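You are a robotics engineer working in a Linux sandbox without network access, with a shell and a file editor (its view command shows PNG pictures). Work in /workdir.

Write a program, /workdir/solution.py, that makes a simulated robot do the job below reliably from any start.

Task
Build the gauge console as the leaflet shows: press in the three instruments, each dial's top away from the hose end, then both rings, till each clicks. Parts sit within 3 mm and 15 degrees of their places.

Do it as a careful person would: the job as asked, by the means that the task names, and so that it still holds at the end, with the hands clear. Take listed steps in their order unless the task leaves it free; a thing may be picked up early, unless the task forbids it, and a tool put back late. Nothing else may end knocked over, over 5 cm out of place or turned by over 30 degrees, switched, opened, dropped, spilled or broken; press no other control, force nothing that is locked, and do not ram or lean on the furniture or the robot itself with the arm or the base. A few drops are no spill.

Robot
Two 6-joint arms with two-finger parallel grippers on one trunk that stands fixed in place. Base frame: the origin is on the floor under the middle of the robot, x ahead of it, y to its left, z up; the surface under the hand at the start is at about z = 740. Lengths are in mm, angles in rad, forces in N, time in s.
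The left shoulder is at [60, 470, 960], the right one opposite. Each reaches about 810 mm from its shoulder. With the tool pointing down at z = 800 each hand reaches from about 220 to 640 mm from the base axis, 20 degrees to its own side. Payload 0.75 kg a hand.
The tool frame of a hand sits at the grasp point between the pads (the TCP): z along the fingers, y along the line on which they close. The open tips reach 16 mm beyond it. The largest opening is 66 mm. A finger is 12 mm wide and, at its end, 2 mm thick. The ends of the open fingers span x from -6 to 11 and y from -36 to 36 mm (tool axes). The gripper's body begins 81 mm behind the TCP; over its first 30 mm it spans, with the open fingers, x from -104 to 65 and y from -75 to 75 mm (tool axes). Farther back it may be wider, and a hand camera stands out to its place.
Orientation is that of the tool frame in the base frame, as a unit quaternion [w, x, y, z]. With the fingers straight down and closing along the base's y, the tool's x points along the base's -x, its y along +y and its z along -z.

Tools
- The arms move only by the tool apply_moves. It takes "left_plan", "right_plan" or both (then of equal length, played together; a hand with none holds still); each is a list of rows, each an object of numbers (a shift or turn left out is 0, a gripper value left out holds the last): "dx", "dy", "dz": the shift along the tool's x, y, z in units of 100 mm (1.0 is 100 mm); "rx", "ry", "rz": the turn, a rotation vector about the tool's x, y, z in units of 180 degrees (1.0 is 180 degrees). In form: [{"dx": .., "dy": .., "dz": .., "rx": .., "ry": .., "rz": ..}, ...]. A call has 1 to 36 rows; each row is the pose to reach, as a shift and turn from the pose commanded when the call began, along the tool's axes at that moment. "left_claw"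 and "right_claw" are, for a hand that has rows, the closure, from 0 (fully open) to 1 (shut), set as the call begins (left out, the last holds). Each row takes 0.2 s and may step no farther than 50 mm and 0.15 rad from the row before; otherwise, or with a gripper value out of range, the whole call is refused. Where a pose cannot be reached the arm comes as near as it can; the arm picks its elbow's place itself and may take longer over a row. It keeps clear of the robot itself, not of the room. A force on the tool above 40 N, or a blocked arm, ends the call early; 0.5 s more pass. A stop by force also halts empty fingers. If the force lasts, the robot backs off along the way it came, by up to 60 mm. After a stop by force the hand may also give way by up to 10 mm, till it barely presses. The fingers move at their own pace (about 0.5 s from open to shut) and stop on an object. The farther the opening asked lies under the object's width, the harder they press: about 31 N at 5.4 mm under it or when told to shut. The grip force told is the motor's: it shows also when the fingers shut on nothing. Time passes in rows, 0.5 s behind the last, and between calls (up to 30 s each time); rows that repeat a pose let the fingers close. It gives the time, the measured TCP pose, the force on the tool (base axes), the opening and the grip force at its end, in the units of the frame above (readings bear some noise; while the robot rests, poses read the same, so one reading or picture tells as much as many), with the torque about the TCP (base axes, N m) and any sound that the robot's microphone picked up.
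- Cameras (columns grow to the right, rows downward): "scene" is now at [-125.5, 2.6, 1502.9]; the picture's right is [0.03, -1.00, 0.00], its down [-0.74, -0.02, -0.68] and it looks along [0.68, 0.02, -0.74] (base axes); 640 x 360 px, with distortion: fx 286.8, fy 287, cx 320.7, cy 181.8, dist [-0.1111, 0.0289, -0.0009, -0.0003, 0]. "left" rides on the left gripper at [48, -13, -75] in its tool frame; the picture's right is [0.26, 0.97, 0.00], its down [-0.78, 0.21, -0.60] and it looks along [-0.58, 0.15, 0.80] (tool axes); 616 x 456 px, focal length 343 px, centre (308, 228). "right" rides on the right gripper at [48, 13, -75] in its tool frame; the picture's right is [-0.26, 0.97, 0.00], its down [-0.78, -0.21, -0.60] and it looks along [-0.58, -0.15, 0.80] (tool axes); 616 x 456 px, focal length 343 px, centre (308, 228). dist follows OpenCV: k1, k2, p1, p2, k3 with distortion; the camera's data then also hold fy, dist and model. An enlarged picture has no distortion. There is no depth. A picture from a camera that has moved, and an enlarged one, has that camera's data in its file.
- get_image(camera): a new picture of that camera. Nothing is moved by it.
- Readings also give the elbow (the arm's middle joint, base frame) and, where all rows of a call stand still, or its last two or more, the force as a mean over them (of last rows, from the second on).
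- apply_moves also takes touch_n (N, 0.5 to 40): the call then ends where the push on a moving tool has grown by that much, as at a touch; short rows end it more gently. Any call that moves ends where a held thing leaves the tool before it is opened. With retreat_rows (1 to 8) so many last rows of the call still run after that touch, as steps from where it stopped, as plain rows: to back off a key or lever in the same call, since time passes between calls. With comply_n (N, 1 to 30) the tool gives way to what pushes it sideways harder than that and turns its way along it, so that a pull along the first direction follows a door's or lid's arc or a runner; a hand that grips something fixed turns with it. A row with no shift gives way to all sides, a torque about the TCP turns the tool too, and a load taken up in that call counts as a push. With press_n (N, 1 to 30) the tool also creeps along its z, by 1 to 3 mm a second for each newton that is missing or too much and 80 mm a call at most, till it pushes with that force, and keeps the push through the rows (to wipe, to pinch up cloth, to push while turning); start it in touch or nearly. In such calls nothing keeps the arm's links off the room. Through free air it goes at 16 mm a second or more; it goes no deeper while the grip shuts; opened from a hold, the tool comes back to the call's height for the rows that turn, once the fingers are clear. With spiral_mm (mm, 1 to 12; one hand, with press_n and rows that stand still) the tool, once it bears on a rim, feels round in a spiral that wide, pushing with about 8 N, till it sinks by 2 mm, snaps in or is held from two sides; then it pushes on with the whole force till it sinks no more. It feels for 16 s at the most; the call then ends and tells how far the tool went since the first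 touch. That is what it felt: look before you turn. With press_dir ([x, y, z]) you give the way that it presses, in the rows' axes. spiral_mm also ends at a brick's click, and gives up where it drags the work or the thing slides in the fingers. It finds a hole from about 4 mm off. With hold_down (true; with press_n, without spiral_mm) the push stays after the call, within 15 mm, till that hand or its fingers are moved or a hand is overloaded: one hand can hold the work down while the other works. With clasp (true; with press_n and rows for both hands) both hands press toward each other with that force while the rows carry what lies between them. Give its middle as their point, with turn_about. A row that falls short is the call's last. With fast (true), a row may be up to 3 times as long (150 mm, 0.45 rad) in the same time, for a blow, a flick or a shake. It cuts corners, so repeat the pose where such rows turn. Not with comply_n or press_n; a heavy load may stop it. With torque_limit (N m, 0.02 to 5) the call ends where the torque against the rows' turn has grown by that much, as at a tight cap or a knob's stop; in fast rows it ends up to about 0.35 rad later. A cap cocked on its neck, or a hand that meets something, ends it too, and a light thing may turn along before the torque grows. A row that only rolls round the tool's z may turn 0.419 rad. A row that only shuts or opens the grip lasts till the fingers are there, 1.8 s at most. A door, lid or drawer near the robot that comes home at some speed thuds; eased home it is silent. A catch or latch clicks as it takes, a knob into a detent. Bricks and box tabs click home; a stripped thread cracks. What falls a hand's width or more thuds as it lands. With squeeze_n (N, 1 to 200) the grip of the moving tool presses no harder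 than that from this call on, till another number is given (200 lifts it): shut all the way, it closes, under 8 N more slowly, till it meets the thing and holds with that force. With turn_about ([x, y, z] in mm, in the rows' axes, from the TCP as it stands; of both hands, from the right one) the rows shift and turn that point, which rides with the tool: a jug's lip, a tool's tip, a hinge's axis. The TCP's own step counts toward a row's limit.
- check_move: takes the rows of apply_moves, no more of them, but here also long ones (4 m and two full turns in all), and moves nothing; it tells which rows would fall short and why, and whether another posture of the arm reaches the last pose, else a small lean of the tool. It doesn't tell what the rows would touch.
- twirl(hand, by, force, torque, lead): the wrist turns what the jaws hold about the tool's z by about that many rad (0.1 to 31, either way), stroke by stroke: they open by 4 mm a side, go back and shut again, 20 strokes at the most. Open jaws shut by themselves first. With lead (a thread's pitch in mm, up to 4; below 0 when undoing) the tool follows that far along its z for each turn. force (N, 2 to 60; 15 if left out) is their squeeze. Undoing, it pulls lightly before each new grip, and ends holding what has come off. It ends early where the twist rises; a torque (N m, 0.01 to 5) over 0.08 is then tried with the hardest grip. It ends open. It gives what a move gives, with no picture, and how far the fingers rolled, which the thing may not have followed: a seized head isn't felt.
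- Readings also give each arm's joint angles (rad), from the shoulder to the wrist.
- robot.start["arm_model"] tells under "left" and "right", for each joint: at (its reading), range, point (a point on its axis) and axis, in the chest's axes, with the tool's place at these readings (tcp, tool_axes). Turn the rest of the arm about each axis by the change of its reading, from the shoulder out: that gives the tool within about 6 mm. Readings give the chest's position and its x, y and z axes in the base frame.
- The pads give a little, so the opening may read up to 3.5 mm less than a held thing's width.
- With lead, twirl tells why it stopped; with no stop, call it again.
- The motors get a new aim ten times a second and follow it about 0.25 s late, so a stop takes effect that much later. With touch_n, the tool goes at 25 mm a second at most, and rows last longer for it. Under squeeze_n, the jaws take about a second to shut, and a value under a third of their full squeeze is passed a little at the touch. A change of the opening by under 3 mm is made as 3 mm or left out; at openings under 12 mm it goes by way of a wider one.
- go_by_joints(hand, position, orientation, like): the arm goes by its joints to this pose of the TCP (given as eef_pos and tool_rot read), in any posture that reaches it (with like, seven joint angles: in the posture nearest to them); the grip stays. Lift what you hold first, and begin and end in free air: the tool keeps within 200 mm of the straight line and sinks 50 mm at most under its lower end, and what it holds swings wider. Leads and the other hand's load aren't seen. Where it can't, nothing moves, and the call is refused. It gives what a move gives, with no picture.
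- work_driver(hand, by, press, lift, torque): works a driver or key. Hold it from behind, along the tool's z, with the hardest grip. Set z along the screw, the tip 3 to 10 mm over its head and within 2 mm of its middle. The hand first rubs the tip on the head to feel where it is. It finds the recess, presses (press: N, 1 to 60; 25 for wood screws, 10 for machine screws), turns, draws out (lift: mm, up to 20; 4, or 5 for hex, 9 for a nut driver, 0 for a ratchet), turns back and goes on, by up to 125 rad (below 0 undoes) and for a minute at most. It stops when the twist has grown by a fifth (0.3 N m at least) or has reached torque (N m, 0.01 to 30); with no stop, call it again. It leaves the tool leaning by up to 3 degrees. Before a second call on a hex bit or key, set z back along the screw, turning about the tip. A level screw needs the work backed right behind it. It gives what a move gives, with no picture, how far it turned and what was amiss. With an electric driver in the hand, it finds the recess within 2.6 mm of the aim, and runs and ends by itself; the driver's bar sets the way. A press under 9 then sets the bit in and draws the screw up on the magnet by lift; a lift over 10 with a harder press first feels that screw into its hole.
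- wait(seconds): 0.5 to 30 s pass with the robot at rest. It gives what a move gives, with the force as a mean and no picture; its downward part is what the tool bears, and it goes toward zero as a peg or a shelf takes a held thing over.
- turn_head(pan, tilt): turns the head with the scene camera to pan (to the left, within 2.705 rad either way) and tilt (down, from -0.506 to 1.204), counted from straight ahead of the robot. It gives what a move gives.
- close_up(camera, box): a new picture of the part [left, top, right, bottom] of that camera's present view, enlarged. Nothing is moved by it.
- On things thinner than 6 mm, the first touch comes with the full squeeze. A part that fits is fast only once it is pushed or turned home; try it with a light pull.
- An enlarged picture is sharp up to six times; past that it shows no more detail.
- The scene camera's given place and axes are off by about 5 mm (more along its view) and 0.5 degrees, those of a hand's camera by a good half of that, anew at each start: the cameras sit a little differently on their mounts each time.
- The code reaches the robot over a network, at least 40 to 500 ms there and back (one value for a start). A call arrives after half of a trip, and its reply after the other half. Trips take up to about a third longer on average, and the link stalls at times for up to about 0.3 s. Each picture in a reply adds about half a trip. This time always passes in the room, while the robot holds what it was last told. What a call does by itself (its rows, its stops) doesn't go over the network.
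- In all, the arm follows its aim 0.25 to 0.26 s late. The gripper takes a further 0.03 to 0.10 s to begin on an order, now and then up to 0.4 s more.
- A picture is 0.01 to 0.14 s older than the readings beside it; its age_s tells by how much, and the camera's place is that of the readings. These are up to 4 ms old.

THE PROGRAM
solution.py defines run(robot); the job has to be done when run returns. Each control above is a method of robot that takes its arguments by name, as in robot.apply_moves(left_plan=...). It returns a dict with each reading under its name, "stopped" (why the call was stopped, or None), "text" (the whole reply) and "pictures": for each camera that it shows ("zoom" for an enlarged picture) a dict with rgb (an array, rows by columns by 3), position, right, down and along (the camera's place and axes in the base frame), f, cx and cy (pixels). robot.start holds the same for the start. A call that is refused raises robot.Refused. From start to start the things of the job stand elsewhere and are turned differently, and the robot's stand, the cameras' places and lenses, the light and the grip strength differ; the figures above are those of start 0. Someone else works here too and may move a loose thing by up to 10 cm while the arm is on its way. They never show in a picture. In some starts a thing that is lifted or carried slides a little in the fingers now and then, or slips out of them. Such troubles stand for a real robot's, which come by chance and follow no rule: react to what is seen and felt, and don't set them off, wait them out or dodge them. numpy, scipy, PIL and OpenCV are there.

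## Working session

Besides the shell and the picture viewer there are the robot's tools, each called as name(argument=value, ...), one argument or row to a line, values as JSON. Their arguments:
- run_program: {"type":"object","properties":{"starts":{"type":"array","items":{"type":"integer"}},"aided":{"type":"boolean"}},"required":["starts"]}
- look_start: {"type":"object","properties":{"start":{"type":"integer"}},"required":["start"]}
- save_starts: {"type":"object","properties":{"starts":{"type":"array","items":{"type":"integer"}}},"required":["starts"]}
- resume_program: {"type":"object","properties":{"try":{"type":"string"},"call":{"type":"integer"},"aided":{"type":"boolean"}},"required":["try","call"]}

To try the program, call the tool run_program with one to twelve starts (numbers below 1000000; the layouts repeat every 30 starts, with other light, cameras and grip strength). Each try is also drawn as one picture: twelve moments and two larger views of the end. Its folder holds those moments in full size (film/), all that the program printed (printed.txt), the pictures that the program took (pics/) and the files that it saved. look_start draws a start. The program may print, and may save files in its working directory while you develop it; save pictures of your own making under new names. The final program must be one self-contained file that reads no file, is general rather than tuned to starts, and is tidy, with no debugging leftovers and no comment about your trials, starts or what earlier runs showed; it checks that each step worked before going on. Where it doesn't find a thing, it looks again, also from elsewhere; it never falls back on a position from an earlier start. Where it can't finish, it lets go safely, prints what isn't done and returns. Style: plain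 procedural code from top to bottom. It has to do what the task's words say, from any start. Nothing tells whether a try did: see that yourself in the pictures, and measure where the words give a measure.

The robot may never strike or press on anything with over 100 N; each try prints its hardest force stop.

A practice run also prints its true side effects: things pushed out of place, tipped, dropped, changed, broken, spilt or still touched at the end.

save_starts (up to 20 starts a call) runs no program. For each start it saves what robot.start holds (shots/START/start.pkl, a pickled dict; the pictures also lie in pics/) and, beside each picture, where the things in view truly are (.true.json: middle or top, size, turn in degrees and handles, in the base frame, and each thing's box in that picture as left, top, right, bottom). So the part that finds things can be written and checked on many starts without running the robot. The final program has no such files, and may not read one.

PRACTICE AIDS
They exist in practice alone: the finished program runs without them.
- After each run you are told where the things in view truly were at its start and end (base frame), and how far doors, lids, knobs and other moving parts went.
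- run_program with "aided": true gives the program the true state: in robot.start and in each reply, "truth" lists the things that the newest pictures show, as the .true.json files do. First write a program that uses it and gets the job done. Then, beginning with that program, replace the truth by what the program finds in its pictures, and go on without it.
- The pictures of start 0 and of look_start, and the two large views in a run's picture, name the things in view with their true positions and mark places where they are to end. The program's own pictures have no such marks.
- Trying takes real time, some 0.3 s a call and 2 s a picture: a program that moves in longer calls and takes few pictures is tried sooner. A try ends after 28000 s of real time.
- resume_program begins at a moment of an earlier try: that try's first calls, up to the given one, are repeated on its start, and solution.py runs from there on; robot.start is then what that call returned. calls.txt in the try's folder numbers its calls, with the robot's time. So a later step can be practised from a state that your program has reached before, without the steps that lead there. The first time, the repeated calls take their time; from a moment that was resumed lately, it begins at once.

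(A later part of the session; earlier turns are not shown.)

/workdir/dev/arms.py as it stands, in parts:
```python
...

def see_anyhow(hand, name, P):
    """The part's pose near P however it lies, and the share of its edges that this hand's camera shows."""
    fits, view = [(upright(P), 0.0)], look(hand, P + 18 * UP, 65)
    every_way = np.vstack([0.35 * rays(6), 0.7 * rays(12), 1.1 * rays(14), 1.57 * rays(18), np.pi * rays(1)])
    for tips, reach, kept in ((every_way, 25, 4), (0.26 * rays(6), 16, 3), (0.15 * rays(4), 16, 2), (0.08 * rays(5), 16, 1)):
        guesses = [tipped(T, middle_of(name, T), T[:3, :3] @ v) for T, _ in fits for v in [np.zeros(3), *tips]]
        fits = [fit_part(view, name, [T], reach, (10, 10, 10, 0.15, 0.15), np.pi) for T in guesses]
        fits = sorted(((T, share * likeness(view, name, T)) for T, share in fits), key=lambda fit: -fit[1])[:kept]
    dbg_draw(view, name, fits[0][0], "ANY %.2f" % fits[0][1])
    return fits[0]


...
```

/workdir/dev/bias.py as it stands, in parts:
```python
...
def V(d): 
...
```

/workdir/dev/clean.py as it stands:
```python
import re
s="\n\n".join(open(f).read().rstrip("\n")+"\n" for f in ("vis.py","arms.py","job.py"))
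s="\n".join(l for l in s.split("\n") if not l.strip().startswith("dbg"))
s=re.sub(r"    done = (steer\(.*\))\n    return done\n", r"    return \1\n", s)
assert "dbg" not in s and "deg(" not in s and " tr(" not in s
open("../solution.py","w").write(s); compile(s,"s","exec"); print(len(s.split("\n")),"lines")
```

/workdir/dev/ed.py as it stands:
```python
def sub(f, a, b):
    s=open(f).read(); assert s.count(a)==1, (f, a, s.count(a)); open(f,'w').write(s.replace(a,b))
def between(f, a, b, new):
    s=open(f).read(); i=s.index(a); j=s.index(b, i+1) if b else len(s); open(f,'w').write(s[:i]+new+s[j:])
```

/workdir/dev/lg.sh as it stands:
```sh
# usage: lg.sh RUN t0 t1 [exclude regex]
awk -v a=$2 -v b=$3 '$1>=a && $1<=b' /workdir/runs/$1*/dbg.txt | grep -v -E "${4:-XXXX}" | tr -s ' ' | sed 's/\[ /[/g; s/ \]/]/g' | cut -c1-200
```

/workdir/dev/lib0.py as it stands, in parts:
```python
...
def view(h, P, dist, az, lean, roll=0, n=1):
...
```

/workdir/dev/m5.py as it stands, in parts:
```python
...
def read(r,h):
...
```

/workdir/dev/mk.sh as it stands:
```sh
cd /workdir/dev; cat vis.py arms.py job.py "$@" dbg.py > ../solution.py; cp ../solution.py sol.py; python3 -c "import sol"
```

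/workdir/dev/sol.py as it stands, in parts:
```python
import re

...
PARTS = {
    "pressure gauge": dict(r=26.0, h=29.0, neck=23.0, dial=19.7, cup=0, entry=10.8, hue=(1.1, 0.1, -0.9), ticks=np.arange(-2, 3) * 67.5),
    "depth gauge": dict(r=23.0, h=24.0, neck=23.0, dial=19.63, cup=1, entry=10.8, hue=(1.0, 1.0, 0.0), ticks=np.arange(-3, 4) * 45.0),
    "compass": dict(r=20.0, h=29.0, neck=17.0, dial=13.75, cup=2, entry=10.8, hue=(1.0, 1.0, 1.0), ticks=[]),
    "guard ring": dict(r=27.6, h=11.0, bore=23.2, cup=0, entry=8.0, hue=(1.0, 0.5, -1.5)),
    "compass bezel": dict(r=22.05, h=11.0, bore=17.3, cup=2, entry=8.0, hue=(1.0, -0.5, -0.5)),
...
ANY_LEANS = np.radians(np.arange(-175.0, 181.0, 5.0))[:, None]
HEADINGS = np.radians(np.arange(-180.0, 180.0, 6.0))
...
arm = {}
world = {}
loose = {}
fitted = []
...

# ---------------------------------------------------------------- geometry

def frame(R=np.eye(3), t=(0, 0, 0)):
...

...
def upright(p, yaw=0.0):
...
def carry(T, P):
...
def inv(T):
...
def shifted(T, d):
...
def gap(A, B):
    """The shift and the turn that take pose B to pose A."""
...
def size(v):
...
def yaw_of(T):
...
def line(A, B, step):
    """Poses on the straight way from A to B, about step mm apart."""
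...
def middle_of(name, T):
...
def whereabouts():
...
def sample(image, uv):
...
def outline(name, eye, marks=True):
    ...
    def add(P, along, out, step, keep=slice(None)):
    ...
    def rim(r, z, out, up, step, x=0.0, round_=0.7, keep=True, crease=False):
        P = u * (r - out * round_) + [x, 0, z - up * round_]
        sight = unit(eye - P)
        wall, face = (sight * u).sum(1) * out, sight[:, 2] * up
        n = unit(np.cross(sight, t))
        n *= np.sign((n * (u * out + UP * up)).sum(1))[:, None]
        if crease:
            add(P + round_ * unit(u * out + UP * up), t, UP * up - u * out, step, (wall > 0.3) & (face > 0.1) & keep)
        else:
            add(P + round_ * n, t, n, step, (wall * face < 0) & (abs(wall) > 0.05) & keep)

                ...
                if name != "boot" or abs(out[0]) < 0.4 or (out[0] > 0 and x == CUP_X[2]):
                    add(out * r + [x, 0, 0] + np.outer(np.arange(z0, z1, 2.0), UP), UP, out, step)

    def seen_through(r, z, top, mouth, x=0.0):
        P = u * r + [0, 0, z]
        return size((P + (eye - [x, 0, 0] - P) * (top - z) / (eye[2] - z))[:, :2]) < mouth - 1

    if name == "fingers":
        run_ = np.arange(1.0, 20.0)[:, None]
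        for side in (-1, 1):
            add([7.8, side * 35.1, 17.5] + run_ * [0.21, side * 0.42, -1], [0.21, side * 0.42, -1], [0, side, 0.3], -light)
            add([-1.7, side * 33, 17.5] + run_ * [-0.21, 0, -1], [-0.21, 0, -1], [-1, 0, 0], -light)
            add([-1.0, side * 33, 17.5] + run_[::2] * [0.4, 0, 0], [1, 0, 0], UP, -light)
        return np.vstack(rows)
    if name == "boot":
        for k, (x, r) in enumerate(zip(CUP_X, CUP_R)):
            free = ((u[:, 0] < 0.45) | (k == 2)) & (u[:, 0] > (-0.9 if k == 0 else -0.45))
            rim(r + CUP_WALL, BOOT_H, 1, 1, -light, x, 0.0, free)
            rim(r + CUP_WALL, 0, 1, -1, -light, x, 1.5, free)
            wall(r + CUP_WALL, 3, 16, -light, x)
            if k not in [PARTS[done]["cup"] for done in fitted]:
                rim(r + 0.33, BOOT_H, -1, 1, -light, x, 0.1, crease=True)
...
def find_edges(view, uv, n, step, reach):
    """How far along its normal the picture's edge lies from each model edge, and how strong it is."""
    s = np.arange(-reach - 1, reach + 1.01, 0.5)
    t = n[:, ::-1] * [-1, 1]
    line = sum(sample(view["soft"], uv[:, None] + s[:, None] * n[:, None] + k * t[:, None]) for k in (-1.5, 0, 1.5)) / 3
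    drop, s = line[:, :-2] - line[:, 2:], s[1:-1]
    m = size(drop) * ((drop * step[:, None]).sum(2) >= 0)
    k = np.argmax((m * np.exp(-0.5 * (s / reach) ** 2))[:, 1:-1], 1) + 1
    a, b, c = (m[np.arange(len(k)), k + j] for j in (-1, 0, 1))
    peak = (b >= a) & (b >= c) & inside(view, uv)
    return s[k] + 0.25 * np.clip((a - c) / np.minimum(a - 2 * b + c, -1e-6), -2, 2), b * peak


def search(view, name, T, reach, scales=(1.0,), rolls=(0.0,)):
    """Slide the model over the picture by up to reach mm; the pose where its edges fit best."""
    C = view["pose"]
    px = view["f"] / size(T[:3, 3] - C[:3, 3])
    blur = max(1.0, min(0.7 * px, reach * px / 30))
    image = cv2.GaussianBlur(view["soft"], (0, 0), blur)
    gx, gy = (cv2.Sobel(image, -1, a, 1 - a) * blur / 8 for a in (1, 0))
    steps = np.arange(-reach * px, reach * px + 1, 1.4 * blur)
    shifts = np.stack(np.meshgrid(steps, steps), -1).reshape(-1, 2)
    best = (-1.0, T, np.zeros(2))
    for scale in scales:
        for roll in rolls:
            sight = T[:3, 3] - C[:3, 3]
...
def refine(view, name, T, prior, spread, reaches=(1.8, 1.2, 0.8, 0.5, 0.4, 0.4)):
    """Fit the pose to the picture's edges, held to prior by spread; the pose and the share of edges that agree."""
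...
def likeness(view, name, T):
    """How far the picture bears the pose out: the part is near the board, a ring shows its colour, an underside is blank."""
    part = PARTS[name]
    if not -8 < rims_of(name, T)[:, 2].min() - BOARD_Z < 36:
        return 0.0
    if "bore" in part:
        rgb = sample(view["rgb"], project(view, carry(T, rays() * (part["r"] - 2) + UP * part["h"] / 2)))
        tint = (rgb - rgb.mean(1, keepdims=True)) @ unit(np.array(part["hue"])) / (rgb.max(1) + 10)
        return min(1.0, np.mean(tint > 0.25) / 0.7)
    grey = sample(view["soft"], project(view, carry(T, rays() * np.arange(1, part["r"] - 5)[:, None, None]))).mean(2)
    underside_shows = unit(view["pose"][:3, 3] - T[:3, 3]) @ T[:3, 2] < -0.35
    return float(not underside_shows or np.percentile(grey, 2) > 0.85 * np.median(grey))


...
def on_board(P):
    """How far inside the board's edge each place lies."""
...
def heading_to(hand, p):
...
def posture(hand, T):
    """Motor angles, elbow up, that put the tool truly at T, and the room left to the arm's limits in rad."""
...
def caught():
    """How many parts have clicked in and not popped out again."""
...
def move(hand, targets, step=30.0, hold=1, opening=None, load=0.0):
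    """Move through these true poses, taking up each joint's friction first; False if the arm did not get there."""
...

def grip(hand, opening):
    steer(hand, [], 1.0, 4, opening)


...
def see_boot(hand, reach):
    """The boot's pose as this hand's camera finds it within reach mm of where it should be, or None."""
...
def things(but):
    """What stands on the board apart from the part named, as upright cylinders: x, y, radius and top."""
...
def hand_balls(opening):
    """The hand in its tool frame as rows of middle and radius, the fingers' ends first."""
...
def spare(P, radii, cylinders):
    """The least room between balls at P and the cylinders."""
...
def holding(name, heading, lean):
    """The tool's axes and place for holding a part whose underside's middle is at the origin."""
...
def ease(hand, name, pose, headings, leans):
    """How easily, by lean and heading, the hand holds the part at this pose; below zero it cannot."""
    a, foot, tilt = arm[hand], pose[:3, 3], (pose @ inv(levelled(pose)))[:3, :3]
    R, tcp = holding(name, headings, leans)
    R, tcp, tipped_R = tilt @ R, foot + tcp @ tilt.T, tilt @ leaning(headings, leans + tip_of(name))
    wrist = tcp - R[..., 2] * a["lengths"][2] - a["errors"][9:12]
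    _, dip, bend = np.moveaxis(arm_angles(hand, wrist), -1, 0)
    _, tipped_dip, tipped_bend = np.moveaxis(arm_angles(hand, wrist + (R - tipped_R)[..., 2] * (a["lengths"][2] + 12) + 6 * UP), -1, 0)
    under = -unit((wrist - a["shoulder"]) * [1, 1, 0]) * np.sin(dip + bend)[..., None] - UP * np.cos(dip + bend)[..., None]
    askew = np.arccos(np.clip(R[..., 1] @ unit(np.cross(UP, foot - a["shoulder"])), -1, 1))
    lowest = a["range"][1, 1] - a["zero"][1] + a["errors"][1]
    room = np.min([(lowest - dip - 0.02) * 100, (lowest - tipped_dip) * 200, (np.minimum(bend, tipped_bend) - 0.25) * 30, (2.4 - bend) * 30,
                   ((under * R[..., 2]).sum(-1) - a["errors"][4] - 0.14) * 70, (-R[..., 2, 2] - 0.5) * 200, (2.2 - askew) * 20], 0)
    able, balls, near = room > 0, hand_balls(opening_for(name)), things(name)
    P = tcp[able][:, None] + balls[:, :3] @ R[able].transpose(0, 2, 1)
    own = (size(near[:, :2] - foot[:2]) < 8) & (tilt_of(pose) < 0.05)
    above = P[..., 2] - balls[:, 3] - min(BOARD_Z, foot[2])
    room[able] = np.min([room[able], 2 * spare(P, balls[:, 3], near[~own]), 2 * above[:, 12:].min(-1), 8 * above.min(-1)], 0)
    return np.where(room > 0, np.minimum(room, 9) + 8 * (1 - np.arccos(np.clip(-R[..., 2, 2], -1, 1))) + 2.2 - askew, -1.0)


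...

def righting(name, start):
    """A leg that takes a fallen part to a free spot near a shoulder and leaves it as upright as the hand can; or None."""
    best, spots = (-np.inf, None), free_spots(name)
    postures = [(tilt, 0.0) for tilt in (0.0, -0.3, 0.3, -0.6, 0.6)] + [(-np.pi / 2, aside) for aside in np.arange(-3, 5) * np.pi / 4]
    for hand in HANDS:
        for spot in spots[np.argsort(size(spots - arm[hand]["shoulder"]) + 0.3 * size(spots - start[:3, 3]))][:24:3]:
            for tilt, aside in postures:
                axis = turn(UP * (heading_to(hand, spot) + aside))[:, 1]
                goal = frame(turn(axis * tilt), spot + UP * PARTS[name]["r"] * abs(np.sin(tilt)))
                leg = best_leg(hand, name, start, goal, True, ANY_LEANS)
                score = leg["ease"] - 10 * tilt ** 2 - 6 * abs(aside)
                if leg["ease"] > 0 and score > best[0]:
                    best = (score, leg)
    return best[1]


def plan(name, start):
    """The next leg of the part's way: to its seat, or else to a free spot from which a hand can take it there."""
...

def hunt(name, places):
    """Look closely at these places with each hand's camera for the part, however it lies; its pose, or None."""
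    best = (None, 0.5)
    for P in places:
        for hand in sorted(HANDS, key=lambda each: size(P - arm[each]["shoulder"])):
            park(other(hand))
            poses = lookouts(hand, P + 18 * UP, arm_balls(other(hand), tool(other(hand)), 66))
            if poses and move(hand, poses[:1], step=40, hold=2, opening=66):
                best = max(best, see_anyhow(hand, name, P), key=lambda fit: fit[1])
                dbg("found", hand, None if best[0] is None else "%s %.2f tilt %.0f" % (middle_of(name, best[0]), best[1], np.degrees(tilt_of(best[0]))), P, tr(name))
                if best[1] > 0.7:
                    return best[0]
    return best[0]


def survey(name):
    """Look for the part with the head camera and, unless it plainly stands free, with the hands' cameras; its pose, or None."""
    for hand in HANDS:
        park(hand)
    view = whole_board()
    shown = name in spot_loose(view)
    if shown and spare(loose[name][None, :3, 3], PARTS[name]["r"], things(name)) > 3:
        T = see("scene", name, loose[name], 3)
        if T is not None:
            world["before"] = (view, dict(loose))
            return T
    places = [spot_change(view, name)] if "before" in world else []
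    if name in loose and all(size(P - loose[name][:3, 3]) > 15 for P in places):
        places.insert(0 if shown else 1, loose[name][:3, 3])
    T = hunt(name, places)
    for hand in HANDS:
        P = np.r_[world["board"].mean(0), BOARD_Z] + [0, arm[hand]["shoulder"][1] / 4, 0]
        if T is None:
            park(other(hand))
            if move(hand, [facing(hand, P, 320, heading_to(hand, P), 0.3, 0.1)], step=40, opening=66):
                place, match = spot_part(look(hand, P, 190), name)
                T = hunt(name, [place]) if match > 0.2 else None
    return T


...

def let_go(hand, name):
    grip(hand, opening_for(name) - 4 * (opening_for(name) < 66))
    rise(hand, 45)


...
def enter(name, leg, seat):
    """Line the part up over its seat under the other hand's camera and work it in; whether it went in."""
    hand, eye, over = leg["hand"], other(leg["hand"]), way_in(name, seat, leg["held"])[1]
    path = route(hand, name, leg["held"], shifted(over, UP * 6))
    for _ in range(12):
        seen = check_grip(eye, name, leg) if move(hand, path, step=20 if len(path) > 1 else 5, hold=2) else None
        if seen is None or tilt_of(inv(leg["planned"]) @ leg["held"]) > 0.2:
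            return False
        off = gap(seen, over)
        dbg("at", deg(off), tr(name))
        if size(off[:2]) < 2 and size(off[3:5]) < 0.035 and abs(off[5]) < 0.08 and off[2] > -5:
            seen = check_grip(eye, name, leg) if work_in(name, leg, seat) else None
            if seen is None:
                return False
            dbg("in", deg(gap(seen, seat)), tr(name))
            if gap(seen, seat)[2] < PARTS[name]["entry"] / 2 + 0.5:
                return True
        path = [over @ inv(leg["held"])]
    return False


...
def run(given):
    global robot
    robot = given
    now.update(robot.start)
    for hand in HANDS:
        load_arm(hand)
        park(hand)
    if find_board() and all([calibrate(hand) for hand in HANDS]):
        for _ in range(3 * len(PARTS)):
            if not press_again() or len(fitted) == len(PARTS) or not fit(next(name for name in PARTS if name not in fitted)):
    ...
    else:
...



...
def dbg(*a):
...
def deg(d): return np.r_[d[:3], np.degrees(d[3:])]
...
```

```bash
cd /workdir/dev; python3 - <<'E'
from ed import *
sub('vis.py','''        return min(1.0, np.mean(tint > 0.25) / 0.7)''','''        return min(1.0, np.mean(tint > 0.25) / 0.7) * (T[2, 2] > -0.1)''')
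sub('job.py','''def hunt(name, places):
    """Look closely at these places with each hand's camera for the part, however it lies; its pose, or None."""''','''def hunt(name, places, attempt):
    """Look closely at these places with each hand's camera, from another side at each attempt; the part's pose, or None."""''')
sub('job.py','''move(hand, poses[:1], step=40, hold=2, opening=66)''','''move(hand, [poses[3 * attempt % len(poses)]], step=40, hold=2, opening=66)''')
sub('job.py','def survey(name):','def survey(name, attempt):')
sub('job.py','T = hunt(name, places)','T = hunt(name, places, attempt)')
sub('job.py','T = hunt(name, [place]) if','T = hunt(name, [place], attempt) if')
sub('job.py','''    for _ in range(12):
        start = survey(name) if''','''    for attempt in range(16):
        start = survey(name, attempt) if''')
E
sh mk.sh; python3 clean.py; cat > t_mv.py <<'E'
"""planner over displaced positions"""
import pickle,time,glob,sys
from sol import *
L={'pressure gauge':(5,125,50),'depth gauge':(-15,-120,-65),'compass':(40,-195,30),'guard ring':(65,205,0),'compass bezel':(85,-115,0)}
P=pickle.load(open(glob.glob('../runs/%s*/log.pkl'%sys.argv[1])[0],'rb')); world.update(P['world']); arm.update(P['arm'])
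rng=np.random.default_rng(int(sys.argv[2])); off=np.array([525,20,751])-world['boot'][:3,3]
for k,n in enumerate(PARTS):
    bad=[];N=0
    while N<24:
        fitted[:]=list(PARTS)[:k]; loose.clear()
        for m,(x,y,a) in list(L.items())[k:]: loose[m]=world['boot']@upright((x,y,0),np.radians(a))
        a=rng.uniform(0,7); d=rng.uniform(50,100); p=loose[n][:3,3]+d*np.array([np.cos(a),np.sin(a),0])
        if on_board(p)<PARTS[n]['r']-10 or spare(p[None],PARTS[n]['r'],things(n))<3: continue
        N+=1; T=upright(p,yaw_of(loose[n])+rng.uniform(-.5,.5)); legs=0
        while legs<4:
            loose[n]=T; leg=plan(n,T); legs+=1
            if leg is None or leg['home']: break
            T=leg['goal']
        if leg is None or not leg['home']: bad.append(((p+off)[:2].round().astype(int).tolist(),legs,round(float(spare(p[None],PARTS[n]['r'],things(n))))))
    print(n,bad,flush=True)
E
export OMP_NUM_THREADS=1; time (python3 t_mv.py 028_start44 1 > /tmp/o0 & python3 t_mv.py 028_start45 2 > /tmp/o1; wait); cat /tmp/o0 /tmp/o1
```

```text
1279 lines
pressure gauge []
depth gauge []
compass []
guard ring []
compass bezel [([679, -41], 1, 29), ([690, -66], 1, 55), ([656, -30], 1, 8), ([663, -26], 1, 7)]
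pressure gauge []
depth gauge []
compass []
guard ring []
compass bezel []
real	2m45.777s
user	4m32.490s
sys	0m19.463s
```

```bash
cd /workdir/dev; cat > t_far.py <<'E'
import pickle,time,glob,sys
from sol import *
np.set_printoptions(precision=2,suppress=True,linewidth=200)
for run in ('028_start44','028_start45','028_start46','028_start47','028_start30','028_start42'):
    P=pickle.load(open(glob.glob('../runs/%s*/log.pkl'%run)[0],'rb')); world.update(P['world']); arm.update(P['arm'])
    off=np.array([525,20,751])-world['boot'][:3,3]; n='compass bezel'; fitted[:]=list(PARTS)[:4]; loose.clear()
    print(run,off,np.degrees(arm['right']['errors'][1:3]),arm['right']['lengths'])
    for p in ([679,-41],[690,-66],[656,-30],[700,-95]):
        T=upright(np.r_[p,751]-off); out=[]
        e=ease('right',n,T,HEADINGS,ANY_LEANS)
        for lean in (45,50,55,60,65):
            R,t=holding(n,heading_to('right',T[:3,3]),np.radians(lean)); G=frame(R,T[:3,3]+t); q,room=posture('right',G); b=hand_balls(62); B=carry(G,b[:,:3])
            out.append('%d: r%.2f sh%.2f low%.0f/%.0f'%(lean,room,arm['right']['range'][1,1]-q[1],(B[:12,2]-b[:12,3]).min()-751,(B[12:,2]-b[12:,3]).min()-751))
        print('  ',p,'%.1f'%e.max(),' | '.join(out))
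E
python3 t_far.py | head -16
```

```text
028_start44 [ 1.59 -8.13  0.  ] [0.03 0.11] [305.87 299.96 199.69]
   [679, -41] -1.0 45: r-1.00 sh-0.21 low2/17 | 50: r-0.10 sh-0.10 low2/15 | 55: r-0.05 sh-0.05 low2/9 | 60: r-0.03 sh-0.03 low3/-0 | 65: r-1.05 sh-0.03 low3/-10
   [690, -66] -1.0 45: r-0.17 sh-0.17 low2/17 | 50: r-0.06 sh-0.06 low2/15 | 55: r-0.02 sh-0.02 low2/9 | 60: r-0.00 sh-0.00 low3/-0 | 65: r-1.07 sh-0.01 low3/-10
   [656, -30] -1.0 45: r-0.07 sh-0.07 low2/17 | 50: r-0.01 sh-0.01 low2/15 | 55: r0.02 sh0.02 low2/9 | 60: r-0.00 sh0.03 low3/-0 | 65: r-1.09 sh0.03 low3/-10
   [700, -95] -1.0 45: r-0.08 sh-0.08 low2/17 | 50: r-0.01 sh-0.01 low2/15 | 55: r0.02 sh0.02 low2/9 | 60: r-0.00 sh0.03 low3/-0 | 65: r-1.09 sh0.02 low3/-10
028_start45 [-8.12 -3.62  0.  ] [ 0.1  -0.16] [305.82 299.96 199.72]
   [679, -41] -1.0 45: r-0.24 sh-0.24 low2/17 | 50: r-0.07 sh-0.07 low2/15 | 55: r-0.03 sh-0.03 low2/9 | 60: r-0.01 sh-0.01 low3/-0 | 65: r-1.10 sh-0.01 low3/-10
   [690, -66] -1.0 45: r-0.12 sh-0.12 low2/17 | 50: r-0.04 sh-0.04 low2/15 | 55: r-0.00 sh-0.00 low2/9 | 60: r-0.02 sh0.01 low3/-0 | 65: r-1.11 sh0.01 low3/-10
   [656, -30] -1.0 45: r-0.04 sh-0.04 low2/17 | 50: r0.01 sh0.01 low2/15 | 55: r0.04 sh0.04 low2/9 | 60: r-0.90 sh0.04 low3/-0 | 65: r-1.11 sh0.04 low3/-10
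   [700, -95] -1.0 45: r-0.05 sh-0.05 low2/17 | 50: r0.01 sh0.01 low2/15 | 55: r0.03 sh0.03 low2/9 | 60: r-0.96 sh0.04 low3/-0 | 65: r-1.12 sh0.03 low3/-10
028_start46 [-10.57   5.     0.  ] [-0.15 -0.29] [305.88 299.95 199.78]
   [679, -41] -1.0 45: r-1.00 sh-0.27 low2/17 | 50: r-0.10 sh-0.10 low2/15 | 55: r-0.05 sh-0.05 low2/9 | 60: r-0.03 sh-0.03 low3/-0 | 65: r-0.98 sh-0.03 low3/-10
   [690, -66] -1.0 45: r-0.16 sh-0.16 low2/17 | 50: r-0.06 sh-0.06 low2/15 | 55: r-0.02 sh-0.02 low2/9 | 60: r-0.01 sh-0.00 low3/-0 | 65: r-1.02 sh-0.01 low3/-10
   [656, -30] -1.0 45: r-0.06 sh-0.06 low2/17 | 50: r-0.00 sh-0.00 low2/15 | 55: r0.02 sh0.02 low2/9 | 60: r-0.02 sh0.03 low3/-0 | 65: r-1.05 sh0.03 low3/-10
   [700, -95] -1.0 45: r-0.07 sh-0.07 low2/17 | 50: r-0.01 sh-0.01 low2/15 | 55: r0.02 sh0.02 low2/9 | 60: r-0.03 sh0.03 low3/-0 | 65: r-1.05 sh0.02 low3/-10
028_start47 [-3.75 13.73  0.  ] [-0.51  0.55] [305.86 299.99 199.72]
```

```bash
cd /workdir/dev; cat > t_wide.py <<'E'
import sol as S,time,pickle,glob
from sol import *
from bias import V
np.set_printoptions(precision=1,suppress=True,linewidth=200)
P=pickle.load(open('../runs/028_start44/log.pkl','rb')); world.update(P['world']); arm.update(P['arm']); boot=world['boot']
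d=[d for d in P['drawn'] if d['name']=='boot'][1]; v=V(d); print(v['rgb'].shape,v['f'],size(v['pose'][:3,3]-boot[:3,3]))
S.look=lambda *a: v
for sh in ((0,0,0),(60,50,0),(-20,-95,0)):
    world['boot']=shifted(d['T'],np.array(sh)); t0=time.time()
    try: T=see_boot('left',110); print(None if T is None else deg(gap(T,d['T'])),'%.0fs'%(time.time()-t0))
    except Exception as e: print('CRASH',str(e)[:150])
E
python3 t_wide.py; python3 - <<'E'
from ed import *
sub('vis.py','blur = max(1.0, min(0.7 * px, reach * px / 30))','blur = max(1.0, px * np.clip(0.7, reach / 100, reach / 30))')
E
sh mk.sh; python3 clean.py; python3 t_wide.py; awk '{ if (length($0)>135) print length($0)": "FNR": "$0 }' ../solution.py
```

```text
(456, 616, 3) 429.0 269.39829991981213
CRASH OpenCV(4.12.0) /io/opencv/modules/imgproc/src/imgwarp.cpp:1713: error: (-215:Assertion failed) dst.cols < SHRT_MAX && dst.rows < SHRT_MAX && src.cols 
CRASH OpenCV(4.12.0) /io/opencv/modules/imgproc/src/imgwarp.cpp:1713: error: (-215:Assertion failed) dst.cols < SHRT_MAX && dst.rows < SHRT_MAX && src.cols 
CRASH OpenCV(4.12.0) /io/opencv/modules/imgproc/src/imgwarp.cpp:1713: error: (-215:Assertion failed) dst.cols < SHRT_MAX && dst.rows < SHRT_MAX && src.cols 
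1279 lines
(456, 616, 3) 429.0 269.39829991981213
[-0.  0.  0.  0.  0.  0.] 3s
[-0.  0.  0. -0.  0.  0.] 2s
[ 0.  -0.  -0.   0.3 -0.  -0. ] 3s
137: 15:     "pressure gauge": dict(r=26.0, h=29.0, neck=23.0, dial=19.7, cup=0, entry=10.8, hue=(1.1, 0.1, -0.9), ticks=np.arange(-2, 3) * 67.5),
139: 373:             T, share = refine(view, name, T, guess @ upright((0, 0, 0), yaw_of(inv(guess) @ T)), np.r_[spread, 0.03], (1.2, 0.8, 0.5, 0.4))
137: 801:     rows += [(*middle_of(name, T)[:2], PARTS[name]["r"], T[2, 3] + PARTS[name]["h"]) for name, T in whereabouts().items() if name != but]
137: 808:             for back, r in ((3, 2), (11, 3.5), (20, 5), (32, 7.5), (47, 10), (64, 11), (82, 12)) for edge in (-1, 1) for side in (-1, 1)]
140: 847:     room = np.min([(lowest - dip - 0.02) * 100, (lowest - tipped_dip) * 200, (np.minimum(bend, tipped_bend) - 0.25) * 30, (2.4 - bend) * 30,
141: 889:         if spare(carry(T, balls[:, :3]), balls[:, 3], things(name)) > 5 and min(posture(hand, shifted(T, UP * z))[1] for z in (0, 60)) > 0.1:
```

```bash
cd /workdir/dev; python3 - <<'E'
from ed import *
between('vis.py','import re','# ---------------------------------------------------------------- geometry','''"""Build the gauge console: three instruments, then both rings, each pressed home till it clicks.

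The head camera finds the boot and the loose parts. Each arm learns the errors of its readings by sighting the boot.
One hand then grips a part, lines it up under the other hand's camera, works it in and presses it.
Lengths are in mm, angles in rad and forces in N; a pose is a 4 x 4 matrix in the base frame.
"""
import re

import cv2
import numpy as np
from scipy.optimize import least_squares
from scipy.spatial.transform import Rotation as Rot

UP = np.array([0.0, 0.0, 1.0])
HANDS = ("left", "right")

# The boot: its origin lies under the cup nearest the hose end, and its x points away from that end.
BOARD_Z = 751.0
CUP_X, CUP_R = (0.0, 58.0, 110.0), (26.0, 23.0, 20.0)
CUP_WALL, CUP_FLOOR, BOOT_H = 5.2, 6.3, 17.1

# The parts in the leaflet's order: radii, height, cup, depth of the way in, colour and the dial's main ticks in degrees.
PARTS = {
    "pressure gauge": dict(r=26.0, h=29.0, neck=23.0, dial=19.7, cup=0, entry=10.8, hue=(1.1, 0.1, -0.9),
                           ticks=np.arange(-2, 3) * 67.5),
    "depth gauge": dict(r=23.0, h=24.0, neck=23.0, dial=19.63, cup=1, entry=10.8, hue=(1.0, 1.0, 0.0),
                        ticks=np.arange(-3, 4) * 45.0),
    "compass": dict(r=20.0, h=29.0, neck=17.0, dial=13.75, cup=2, entry=10.8, hue=(1.0, 1.0, 1.0), ticks=[]),
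    "guard ring": dict(r=27.6, h=11.0, bore=23.2, cup=0, entry=8.0, hue=(1.0, 0.5, -1.5)),
    "compass bezel": dict(r=22.05, h=11.0, bore=17.3, cup=2, entry=8.0, hue=(1.0, -0.5, -0.5)),
}
SHOULDER_H = 21.0  # height of the step on an instrument on which its ring sits
CELL = 1.5  # size of a cell in a map of the board
TIP = 0.09  # tilt with which a part is led into its seat

# The arms: points of the hand in its tool frame, and how each moving joint sags, sticks and springs.
GRIP = np.array([3.0, 0.0, 11.5])
FINGERTIP = np.array([7.8, 0.0, 17.5])
JOINTS = [0, 1, 3, 4, 5, 6]
SAG = np.array([0, 38, 26, 15, 15, 0]) / 1e6
PLAY = np.array([0.0017, 0.0165, 0.007, 0.004, 0.0035, 0.004])
STILL = np.array([0.0004, 0.0007, 0.001, 0.004, 0.002, 0.004])
STIFFNESS = np.array([140.0, 265.0, 240.0, 60.0, 110.0, 10.0])

# The grips that are weighed: the fingers' lean from the part's axis, and their heading round it.
LEANS = np.radians(np.arange(10.0, 57.0, 2.0))[:, None]
ANY_LEANS = np.radians(np.arange(-175.0, 181.0, 5.0))[:, None]
HEADINGS = np.radians(np.arange(-180.0, 180.0, 6.0))

robot = None
now = {}  # the latest readings
arm = {}  # each arm's model, fitted errors and present aim
world = {}  # the head camera, the boot, the board and the last plain picture of it
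loose = {}  # where each loose part was last seen
fitted = []  # the parts in the boot
sounds = []  # the snaps and pops heard


''')
sub('vis.py','''            T, share = refine(view, name, T, guess @ upright((0, 0, 0), yaw_of(inv(guess) @ T)), np.r_[spread, 0.03], (1.2, 0.8, 0.5, 0.4))
''','''            prior = guess @ upright((0, 0, 0), yaw_of(inv(guess) @ T))
            T, share = refine(view, name, T, prior, np.r_[spread, 0.03], (1.2, 0.8, 0.5, 0.4))
''')
sub('vis.py','''    line = sum(sample(view["soft"], uv[:, None] + s[:, None] * n[:, None] + k * t[:, None]) for k in (-1.5, 0, 1.5)) / 3
    drop, s = line[:, :-2] - line[:, 2:], s[1:-1]''','''    across = sum(sample(view["soft"], uv[:, None] + s[:, None] * n[:, None] + k * t[:, None]) for k in (-1.5, 0, 1.5)) / 3
    drop, s = across[:, :-2] - across[:, 2:], s[1:-1]''')
between('vis.py','''        run_ = np.arange(1.0, 20.0)''','''        return np.vstack(rows)''','''        back = np.arange(1.0, 20.0)[:, None]
        for side in (-1, 1):
            add([7.8, side * 35.1, 17.5] + back * [0.21, side * 0.42, -1], [0.21, side * 0.42, -1], [0, side, 0.3], -light)
            add([-1.7, side * 33, 17.5] + back * [-0.21, 0, -1], [-0.21, 0, -1], [-1, 0, 0], -light)
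            add([-1.0, side * 33, 17.5] + back[::2] * [0.4, 0, 0], [1, 0, 0], UP, -light)
''')
s=open('vis.py').read().replace('round_','bevel').replace('wall, face = (sight','side, face = (sight').replace('(wall > 0.3)','(side > 0.3)').replace('(wall * face < 0) & (abs(wall) > 0.05)','(side * face < 0) & (abs(side) > 0.05)'); open('vis.py','w').write(s)
sub('job.py','''    rows += [(*middle_of(name, T)[:2], PARTS[name]["r"], T[2, 3] + PARTS[name]["h"]) for name, T in whereabouts().items() if name != but]
''','''    rows += [(*middle_of(name, T)[:2], PARTS[name]["r"], T[2, 3] + PARTS[name]["h"])
             for name, T in whereabouts().items() if name != but]
''')
sub('job.py','''(64, 11), (82, 12)) for edge in''','''(64, 11), (82, 12))
            for edge in''')
between('job.py','''    room = np.min([(lowest - dip''','''    able, balls, near''','''    room = np.min([(lowest - dip - 0.02) * 100, (lowest - tipped_dip) * 200,
                   (np.minimum(bend, tipped_bend) - 0.25) * 30, (2.4 - bend) * 30,
                   ((under * R[..., 2]).sum(-1) - a["errors"][4] - 0.14) * 70, (-R[..., 2, 2] - 0.5) * 200, (2.2 - askew) * 20], 0)
''')
sub('job.py','''        if spare(carry(T, balls[:, :3]), balls[:, 3], things(name)) > 5 and min(posture(hand, shifted(T, UP * z))[1] for z in (0, 60)) > 0.1:
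''','''        clear = spare(carry(T, balls[:, :3]), balls[:, 3], things(name)) > 5
        if clear and min(posture(hand, shifted(T, UP * z))[1] for z in (0, 60)) > 0.1:
''')
sub('job.py','''    now.update(robot.start)
''','''    for record in (now, arm, world, loose, fitted, sounds):
        record.clear()
    now.update(robot.start)
''')
sub('job.py','''def grip(hand''' if 0 else '''def let_go(hand, name):
''','''def let_go(hand, name):
''')
E
cat > cov.py <<'E'

import sys
HIT = set()
def _line(code, n):
    if code.co_filename == run.__code__.co_filename: HIT.add(n)
    return sys.monitoring.DISABLE
sys.monitoring.use_tool_id(3, "cov"); sys.monitoring.register_callback(3, sys.monitoring.events.LINE, _line); sys.monitoring.set_events(3, sys.monitoring.events.LINE)
_run0 = run
def run(r):
    try: _run0(r)
    finally: open("cov.txt", "w").write(" ".join(map(str, sorted(HIT))))
E
cat > e13.py <<'E'

FAULTS = {}
def once(key):
    mode = int(abs(robot.start["left_eef_pos"][2]) * 10) % 2
    if key in FAULTS: return False
    FAULTS[key] = 1; print("FAULT", key, "%.0f" % now["time"]); dbg("FAULT", key); return True
_press_home, _watch_seat, _see, _spot_loose, _spot_boot, _well_held, _spot_change = press_home, watch_seat, see, spot_loose, spot_boot, well_held, spot_change
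def press_home(hand):
    if len(fitted) in (0, 2, 3, 4) and caught() == len(fitted) and once("nopress%d" % len(fitted)): return
    _press_home(hand)
def watch_seat(name, leg):
    if name == "depth gauge" and once("boot belief"):
        world["boot"] = shifted(world["boot"], np.array([-40.0, 55.0, 0])); leg["goal"] = shifted(leg["goal"], np.array([-40.0, 55.0, 0]))
    return _watch_seat(name, leg)
def spot_boot(view, middle):
    return (np.eye(4), 0.0) if once("no boot") else _spot_boot(view, middle)
def well_held(leg):
    return False if len(fitted) == 3 and once("ill held") else _well_held(leg)
def spot_loose(view):
    shown = _spot_loose(view)
    if len(fitted) == 4 and once("head blind"):
        loose.pop("compass bezel"); world.pop("before"); return []
    return shown
E
sh mk.sh "e13.py cov.py" 2>&1 | tail -1; sh mk.sh e13.py cov.py; cp sol.py sol_cov.py
```

```text
cat: 'e13.py cov.py': No such file or directory
```

run_program(
  starts=[48,49,50],
  aided=true,
)

```text
start 48: the program ran to its end; ended at 615 s after 391 calls; force stops 0; side effects: none; picture: runs/029_start48/film.png
truly, at the start (base frame, mm): pressure gauge capsule middle [530.0, 145.0, 765.0], turned -40.0 degrees; depth gauge capsule middle [510.0, -100.0, 763.0], turned -155.0 degrees; compass capsule middle [565.0, -175.0, 765.0], turned -60.0 degrees; gauge guard ring middle [590.0, 225.0, 756.0], turned 90.0 degrees; compass bezel middle [610.0, -95.0, 756.0], turned 90.0 degrees; console boot middle [560.0, 20.0, 760.0], turned -90.0 degrees; console job board middle [565.0, 20.0, 750.0], turned -90.0 degrees
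truly, at the end (base frame, mm): pressure gauge capsule middle [523.0, 20.0, 772.0], turned -92.0 degrees; depth gauge capsule middle [581.0, 19.0, 769.0], turned -90.0 degrees; compass capsule middle [633.0, 18.0, 772.0], turned -94.0 degrees; gauge guard ring middle [523.0, 20.0, 785.0], turned 65.0 degrees; compass bezel middle [633.0, 18.0, 784.0], turned 76.0 degrees; blue hose middle [502.0, -405.0, 744.0]; red hose middle [502.0, -523.0, 744.0]; blue hose plug middle [607.0, -373.0, 747.0], turned -90.0 degrees; red hose plug middle [607.0, -555.0, 747.0], turned -90.0 degrees; green hose middle [502.0, -641.0, 744.0]; green hose plug middle [607.0, -609.0, 747.0], turned -90.0 degrees; console boot middle [558.0, 19.0, 760.0], turned -91.0 degrees; console job board middle [565.0, 20.0, 750.0], turned -90.0 degrees
FAULT no boot 4
FAULT nopress0 102
FAULT boot belief 142
FAULT nopress2 270
FAULT ill held 310
FAULT head blind 440
FAULT nopress4 531
The console is built.

start 49: the program ran to its end; ended at 682 s after 392 calls; force stops 0; side effects: none; picture: runs/029_start49/film.png
truly, at the start (base frame, mm): pressure gauge capsule middle [530.0, 145.0, 765.0], turned -40.0 degrees; depth gauge capsule middle [510.0, -100.0, 763.0], turned -155.0 degrees; compass capsule middle [565.0, -175.0, 765.0], turned -60.0 degrees; gauge guard ring middle [590.0, 225.0, 756.0], turned 90.0 degrees; compass bezel middle [610.0, -95.0, 756.0], turned 90.0 degrees; console boot middle [560.0, 20.0, 760.0], turned -90.0 degrees; console job board middle [565.0, 20.0, 750.0], turned -90.0 degrees; blue hose middle [502.0, -405.0, 744.0]; blue hose plug middle [607.0, -373.0, 747.0], turned -90.0 degrees
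truly, at the end (base frame, mm): pressure gauge capsule middle [522.0, 20.0, 772.0], turned -90.0 degrees; depth gauge capsule middle [580.0, 20.0, 769.0], turned -89.0 degrees; compass capsule middle [632.0, 21.0, 772.0], turned -91.0 degrees; gauge guard ring middle [522.0, 20.0, 785.0], turned 71.0 degrees; compass bezel middle [632.0, 21.0, 784.0], turned 90.0 degrees; blue hose middle [502.0, -405.0, 744.0]; red hose middle [502.0, -523.0, 744.0]; blue hose plug middle [607.0, -373.0, 747.0], turned -90.0 degrees; blue hose plug middle [607.0, -437.0, 747.0], turned -90.0 degrees; red hose plug middle [607.0, -491.0, 747.0], turned -90.0 degrees; red hose plug middle [607.0, -555.0, 747.0], turned -90.0 degrees; green hose middle [502.0, -641.0, 744.0]; green hose plug middle [607.0, -609.0, 747.0], turned -90.0 degrees; console boot middle [557.0, 20.0, 760.0], turned -89.0 degrees; console job board middle [564.0, 19.0, 750.0], turned -90.0 degrees; green hose plug middle [607.0, -673.0, 747.0], turned -90.0 degrees
FAULT no boot 4
FAULT nopress0 94
FAULT boot belief 136
FAULT nopress2 427
FAULT ill held 469
FAULT nopress3 518
FAULT head blind 550
FAULT nopress4 650
The console is built.

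start 50: the program ran to its end; ended at 558 s after 348 calls; force stops 0; side effects: none; picture: runs/029_start50/film.png
truly, at the start (base frame, mm): pressure gauge capsule middle [530.0, 145.0, 765.0], turned -40.0 degrees; depth gauge capsule middle [510.0, -100.0, 763.0], turned -155.0 degrees; compass capsule middle [565.0, -175.0, 765.0], turned -60.0 degrees; gauge guard ring middle [590.0, 225.0, 756.0], turned 90.0 degrees; compass bezel middle [610.0, -95.0, 756.0], turned 90.0 degrees; console boot middle [560.0, 20.0, 760.0], turned -90.0 degrees; console job board middle [565.0, 20.0, 750.0], turned -90.0 degrees; blue hose middle [502.0, -405.0, 744.0]; blue hose plug middle [607.0, -373.0, 747.0], turned -90.0 degrees
truly, at the end (base frame, mm): pressure gauge capsule middle [525.0, 20.0, 772.0], turned -91.0 degrees; depth gauge capsule middle [583.0, 19.0, 769.0], turned -90.0 degrees; compass capsule middle [635.0, 18.0, 772.0], turned -92.0 degrees; gauge guard ring middle [525.0, 20.0, 785.0], turned 65.0 degrees; compass bezel middle [635.0, 18.0, 784.0], turned 97.0 degrees; blue hose middle [502.0, -405.0, 744.0]; red hose middle [502.0, -523.0, 744.0]; blue hose plug middle [607.0, -373.0, 747.0], turned -90.0 degrees; red hose plug middle [607.0, -555.0, 747.0], turned -90.0 degrees; green hose middle [502.0, -641.0, 744.0]; green hose plug middle [607.0, -609.0, 747.0], turned -90.0 degrees; console boot middle [560.0, 19.0, 760.0], turned -91.0 degrees; console job board middle [565.0, 20.0, 750.0], turned -90.0 degrees; green hose plug middle [607.0, -673.0, 747.0], turned -90.0 degrees
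FAULT no boot 4
FAULT nopress0 114
FAULT boot belief 159
FAULT nopress2 314
FAULT ill held 354
FAULT nopress3 401
FAULT head blind 431
FAULT nopress4 526
The console is built.
```

```bash
cd /workdir/dev; python3 clean.py; python3 sm.py 029; python3 - <<'E'
import glob,dis
hit=set()
for f in glob.glob('../runs/029_*/cov.txt'): hit|=set(map(int,open(f).read().split()))
src=open('sol_cov.py').read(); L=src.split('\n'); end=L.index('FAULTS = {}')
def walk(c):
    for k in c.co_consts:
        if hasattr(k,'co_lines'):
            yield from (n for _,_,n in k.co_lines() if n and n!=k.co_firstlineno); yield from walk(k)
lines=sorted(set(walk(compile(src,'s','exec')))-hit); fn=None
for n in lines:
    if n<end and not L[n-1].strip().startswith('dbg'):
        d=next(l for l in L[n-1::-1] if l.startswith('def ')).split('(')[0][4:]
        if d not in ('righting','likeness','spot_change','see_anyhow','hunt'): print(d,n,L[n-1].strip()[:90])
E
sh lg.sh 029_start49 130 300 "mv|spots|slide|sink|bear" | cut -c1-150 | head -50
```

```text
1302 lines
48  | Pl@53 h? | Pl@61 h..gaaa----i1 | AGAIN (S 29.3 r0.12) | Dr@129 h..ga----i1(S 20.5 r0.04) | Crs@194 h...g | Cl@225 h..ga----i1 | AGAIN (S 23.8 r0.08) | Gl@297 h..g | Gl@321 h..gaa----<  None [] {'heard': 'pop'}>-i5a------i6U | Gl@390 h..ga----i4(S S 28.1 r0.23) Fr | Brs@447 h..g | Bl@495 h..gaa---i4 | AGAIN  | AGAIN ..g | AGAIN ..g(S 19.1 r0.07) | t=615.1 cpu 67.79
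49  | Pl@58 h..gaa--i1 | AGAIN (S 27.0 r0.11) | Dr@122 h..gaaa------i7a------U | Dr@218 h..ga------i9U | Dr@285 h...gaaa--i2(S 25.0 r0.02) | Crs@348 h..g | Cl@378 h..gaa----i1 | AGAIN (S 24.0 r0.08) | Gl@456 h..g | Gl@481 h..ga--i4 | AGAIN ..g(S 23.2 r0.24) Fr | Brs@557 h...g | Bl@609 h..ga---i2 | AGAIN ..g(S 19.0 r0.09) | t=681.4 cpu 72.48
50  | Pl@57 h..g<  stopped in row 1 (left hand): the held thing left the tool; the comm> | Pl@77 h? | Pl@84 h..ga-i3 | AGAIN (S 22.0 r0.14) | Dr@140 h...gaaa---i2(S 24.6 r0.02) | Crs@212 h..g | Cl@240 h..g<  stopped in row 10 (left hand): the held thing left the tool; the com> | Cl@271 h..gaaa---i1 | AGAIN (S 19.2 r0.08) | Gl@341 h..g | Gl@365 h..ga---i3 | AGAIN ..g(S 23.5 r0.21) Fr | Brs@438 h..g | Bl@488 h..gaa---i2 | AGAIN ..g(S 20.0 r0.09) | t=558.0 cpu 67.87
search 330 continue
refine 352 return T, 0.0
call 604 except robot.Refused as why:
call 605 return dict(stopped=str(why), text="")
find_board 778 return False
find_mount 795 return False
calibrate 811 continue
resting_place 925 return leg["start"]
plan 948 return righting(name, start)
survey 1053 places.insert(0 if shown else 1, loose[name][:3, 3])
take 1105 return False
work_in 1172 return False
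watch_seat 1202 return None
enter 1223 return False
sits 1229 return False
press_afresh 1255 return False
press_again 1273 fitted.remove(name)
fit 1284 start = None
fit 1285 continue
fit 1295 let_go(hand, name)
fit 1296 continue
fit 1308 return False
run 1328 print("Not done: " + ", ".join(missing or ["one part has not clicked home"]))
 130.6 part [507.25 -95.02 752.54] yaw -64 tilt 0.4 off [-11.54 6.23 13.01] T[510 -100 763] -155 0
 133.1 part [507.47 -94.89 752.7] yaw -64 tilt 0.3 off [0.33 1.03 -0.11] T[510 -100 763] -155 0
 135.2 width 44.30 33.00
 136.5 grip by right [-0.29 0.11 -0.4 -0.3 -0.04 -0.14] from planned [0.17 0.01 0.07 0.13 -0.21 -0.46]
 136.5 FAULT boot belief
 142.3 boot by watcher None
 144.5 boot by watcher None
 147.1 boot by watcher [40.67 -59.18 -3.85 -0.28 -1.82 0.97]
 153.1 grip by left [-0.91 1.43 2.35 0.17 0.18 -0.4] from planned [-0.5 1.57 2.42 0.27 -0.06 -0.88]
 153.1 at [-1.66 2.05 10.04 0.31 0.07 -0.2] T[584 19 793] -89 5
 155.2 grip by left [-0.36 0.79 -0.25 0.15 0.03 0.13] from planned [-0.85 2.37 2.16 0.44 -0.02 -0.76]
 155.2 at [0.55 2.37 3.23 0.85 -0.25 0.] T[586 18 786] -88 6
 156.8 grip by left [0.46 -0.95 -0.14 -0.23 -0.1 -0.09] from planned [-0.44 1.39 2.03 0.19 -0.12 -0.83]
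 156.8 at [1.05 0.16 2.36 0.24 -0.32 -0.12] T[586 17 785] -89 6
 185.1 grip by left [3.48 2.95 -0.34 5.88 -9.19 0.64] from planned [3.15 4.2 1.68 5.78 -9.49 -0.18]
 185.1 in [-1.51 3.67 7.21 6.08 -9.34 0.63] T[580 17 773] -87 11
 188.6 grip by left [0.49 -0.38 0.81 0.05 -0.07 -0.03] from planned [3.56 3.77 2.52 5.83 -9.57 -0.2]
 188.6 at [-0.52 0.44 1.77 0.3 -0.02 -0.01] T[584 17 785] -89 5
 203.7 UNREACHABLE right [569.44 20.71 793.56] [0.82 1.24 0.48 -0.27 0.85 0.29] -0.02
 207.7 grip by right [2.56 -0.37 -1.98 3.69 -7.21 0.78] from planned [6.43 3.63 0.97 9.62 -16.73 0.54]
 218.3 PLAN depth gauge right home ease 9.4 lean 40 [541.45 -51.98 751.] [578.61 23.35 757.3] -1 1
 223.3 hover [-0.18 -0.94 0.85 -0.17 -0.15 -0.24] T[545 -58 763] -91 0
 226.5 part [541.81 -52.12 751.63] yaw -1 tilt 0.2 off [-10.46 -7.58 15.28] T[545 -58 763] -91 0
 228.9 part [541.81 -51.86 751.71] yaw -1 tilt 0.2 off [1.3 0.4 0.68] T[545 -58 763] -91 0
 231.0 width 44.60 31.90
 232.5 grip by right [0.58 0.21 0.7 -0.13 -0.16 -0.49] from planned [-1.26 -1.14 -0.65 -0.22 0.05 -0.05]
 238.1 boot by watcher [-2.96 2.85 -0.28 0.3 -0.41 -2.03]
 242.2 grip by left [-0.12 0.99 -3.59 0.04 0.16 -0.28] from planned [-1.66 -0.35 -4.27 -0.2 0.2 -0.34]
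 242.2 at [0.19 0.47 -0.38 -0.13 0.02 -0.36] T[583 19 785] -91 5
 270.6 grip by left [6.11 4.4 1.89 12.07 -16.6 -1.03] from planned [4.43 4.08 -2.4 11.98 -16.32 -1.37]
 270.6 in [2.84 3.21 9.26 11.94 -16.52 -1.02] T[580 18 776] -90 21
 270.6 UNREACHABLE right [577.57 24.54 811.56] [0.78 1.09 0.69 -0.12 0.86 0.07] -1.00
 275.4 grip by right [-0.55 -1.43 -1.99 -0.05 -0.27 0.19] from planned [4.6 3.07 -4.69 11.92 -16.61 -1.22]
 285.4 PLAN depth gauge right home ease 10.0 lean 40 [540.41 -53.17 751.] [578.61 23.35 757.3] -4 1
 290.5 hover [-0.06 -0.73 1.15 -0.24 -0.3 -0.57] T[545 -59 763] -95 0
 293.7 part [541.23 -53.49 751.39] yaw -5 tilt 0.3 off [-11.46 -6.24 14.23] T[545 -59 763] -95 0
 296.2 part [540.95 -53.18 751.89] yaw -5 tilt 0.2 off [0.75 2.41 2.57] T[545 -59 763] -95 0
 300.0 part [541.24 -53.52 751.31] yaw -5 tilt 0.2 off [0.27 -0.24 1.32] T[545 -59 763] -95 0
```

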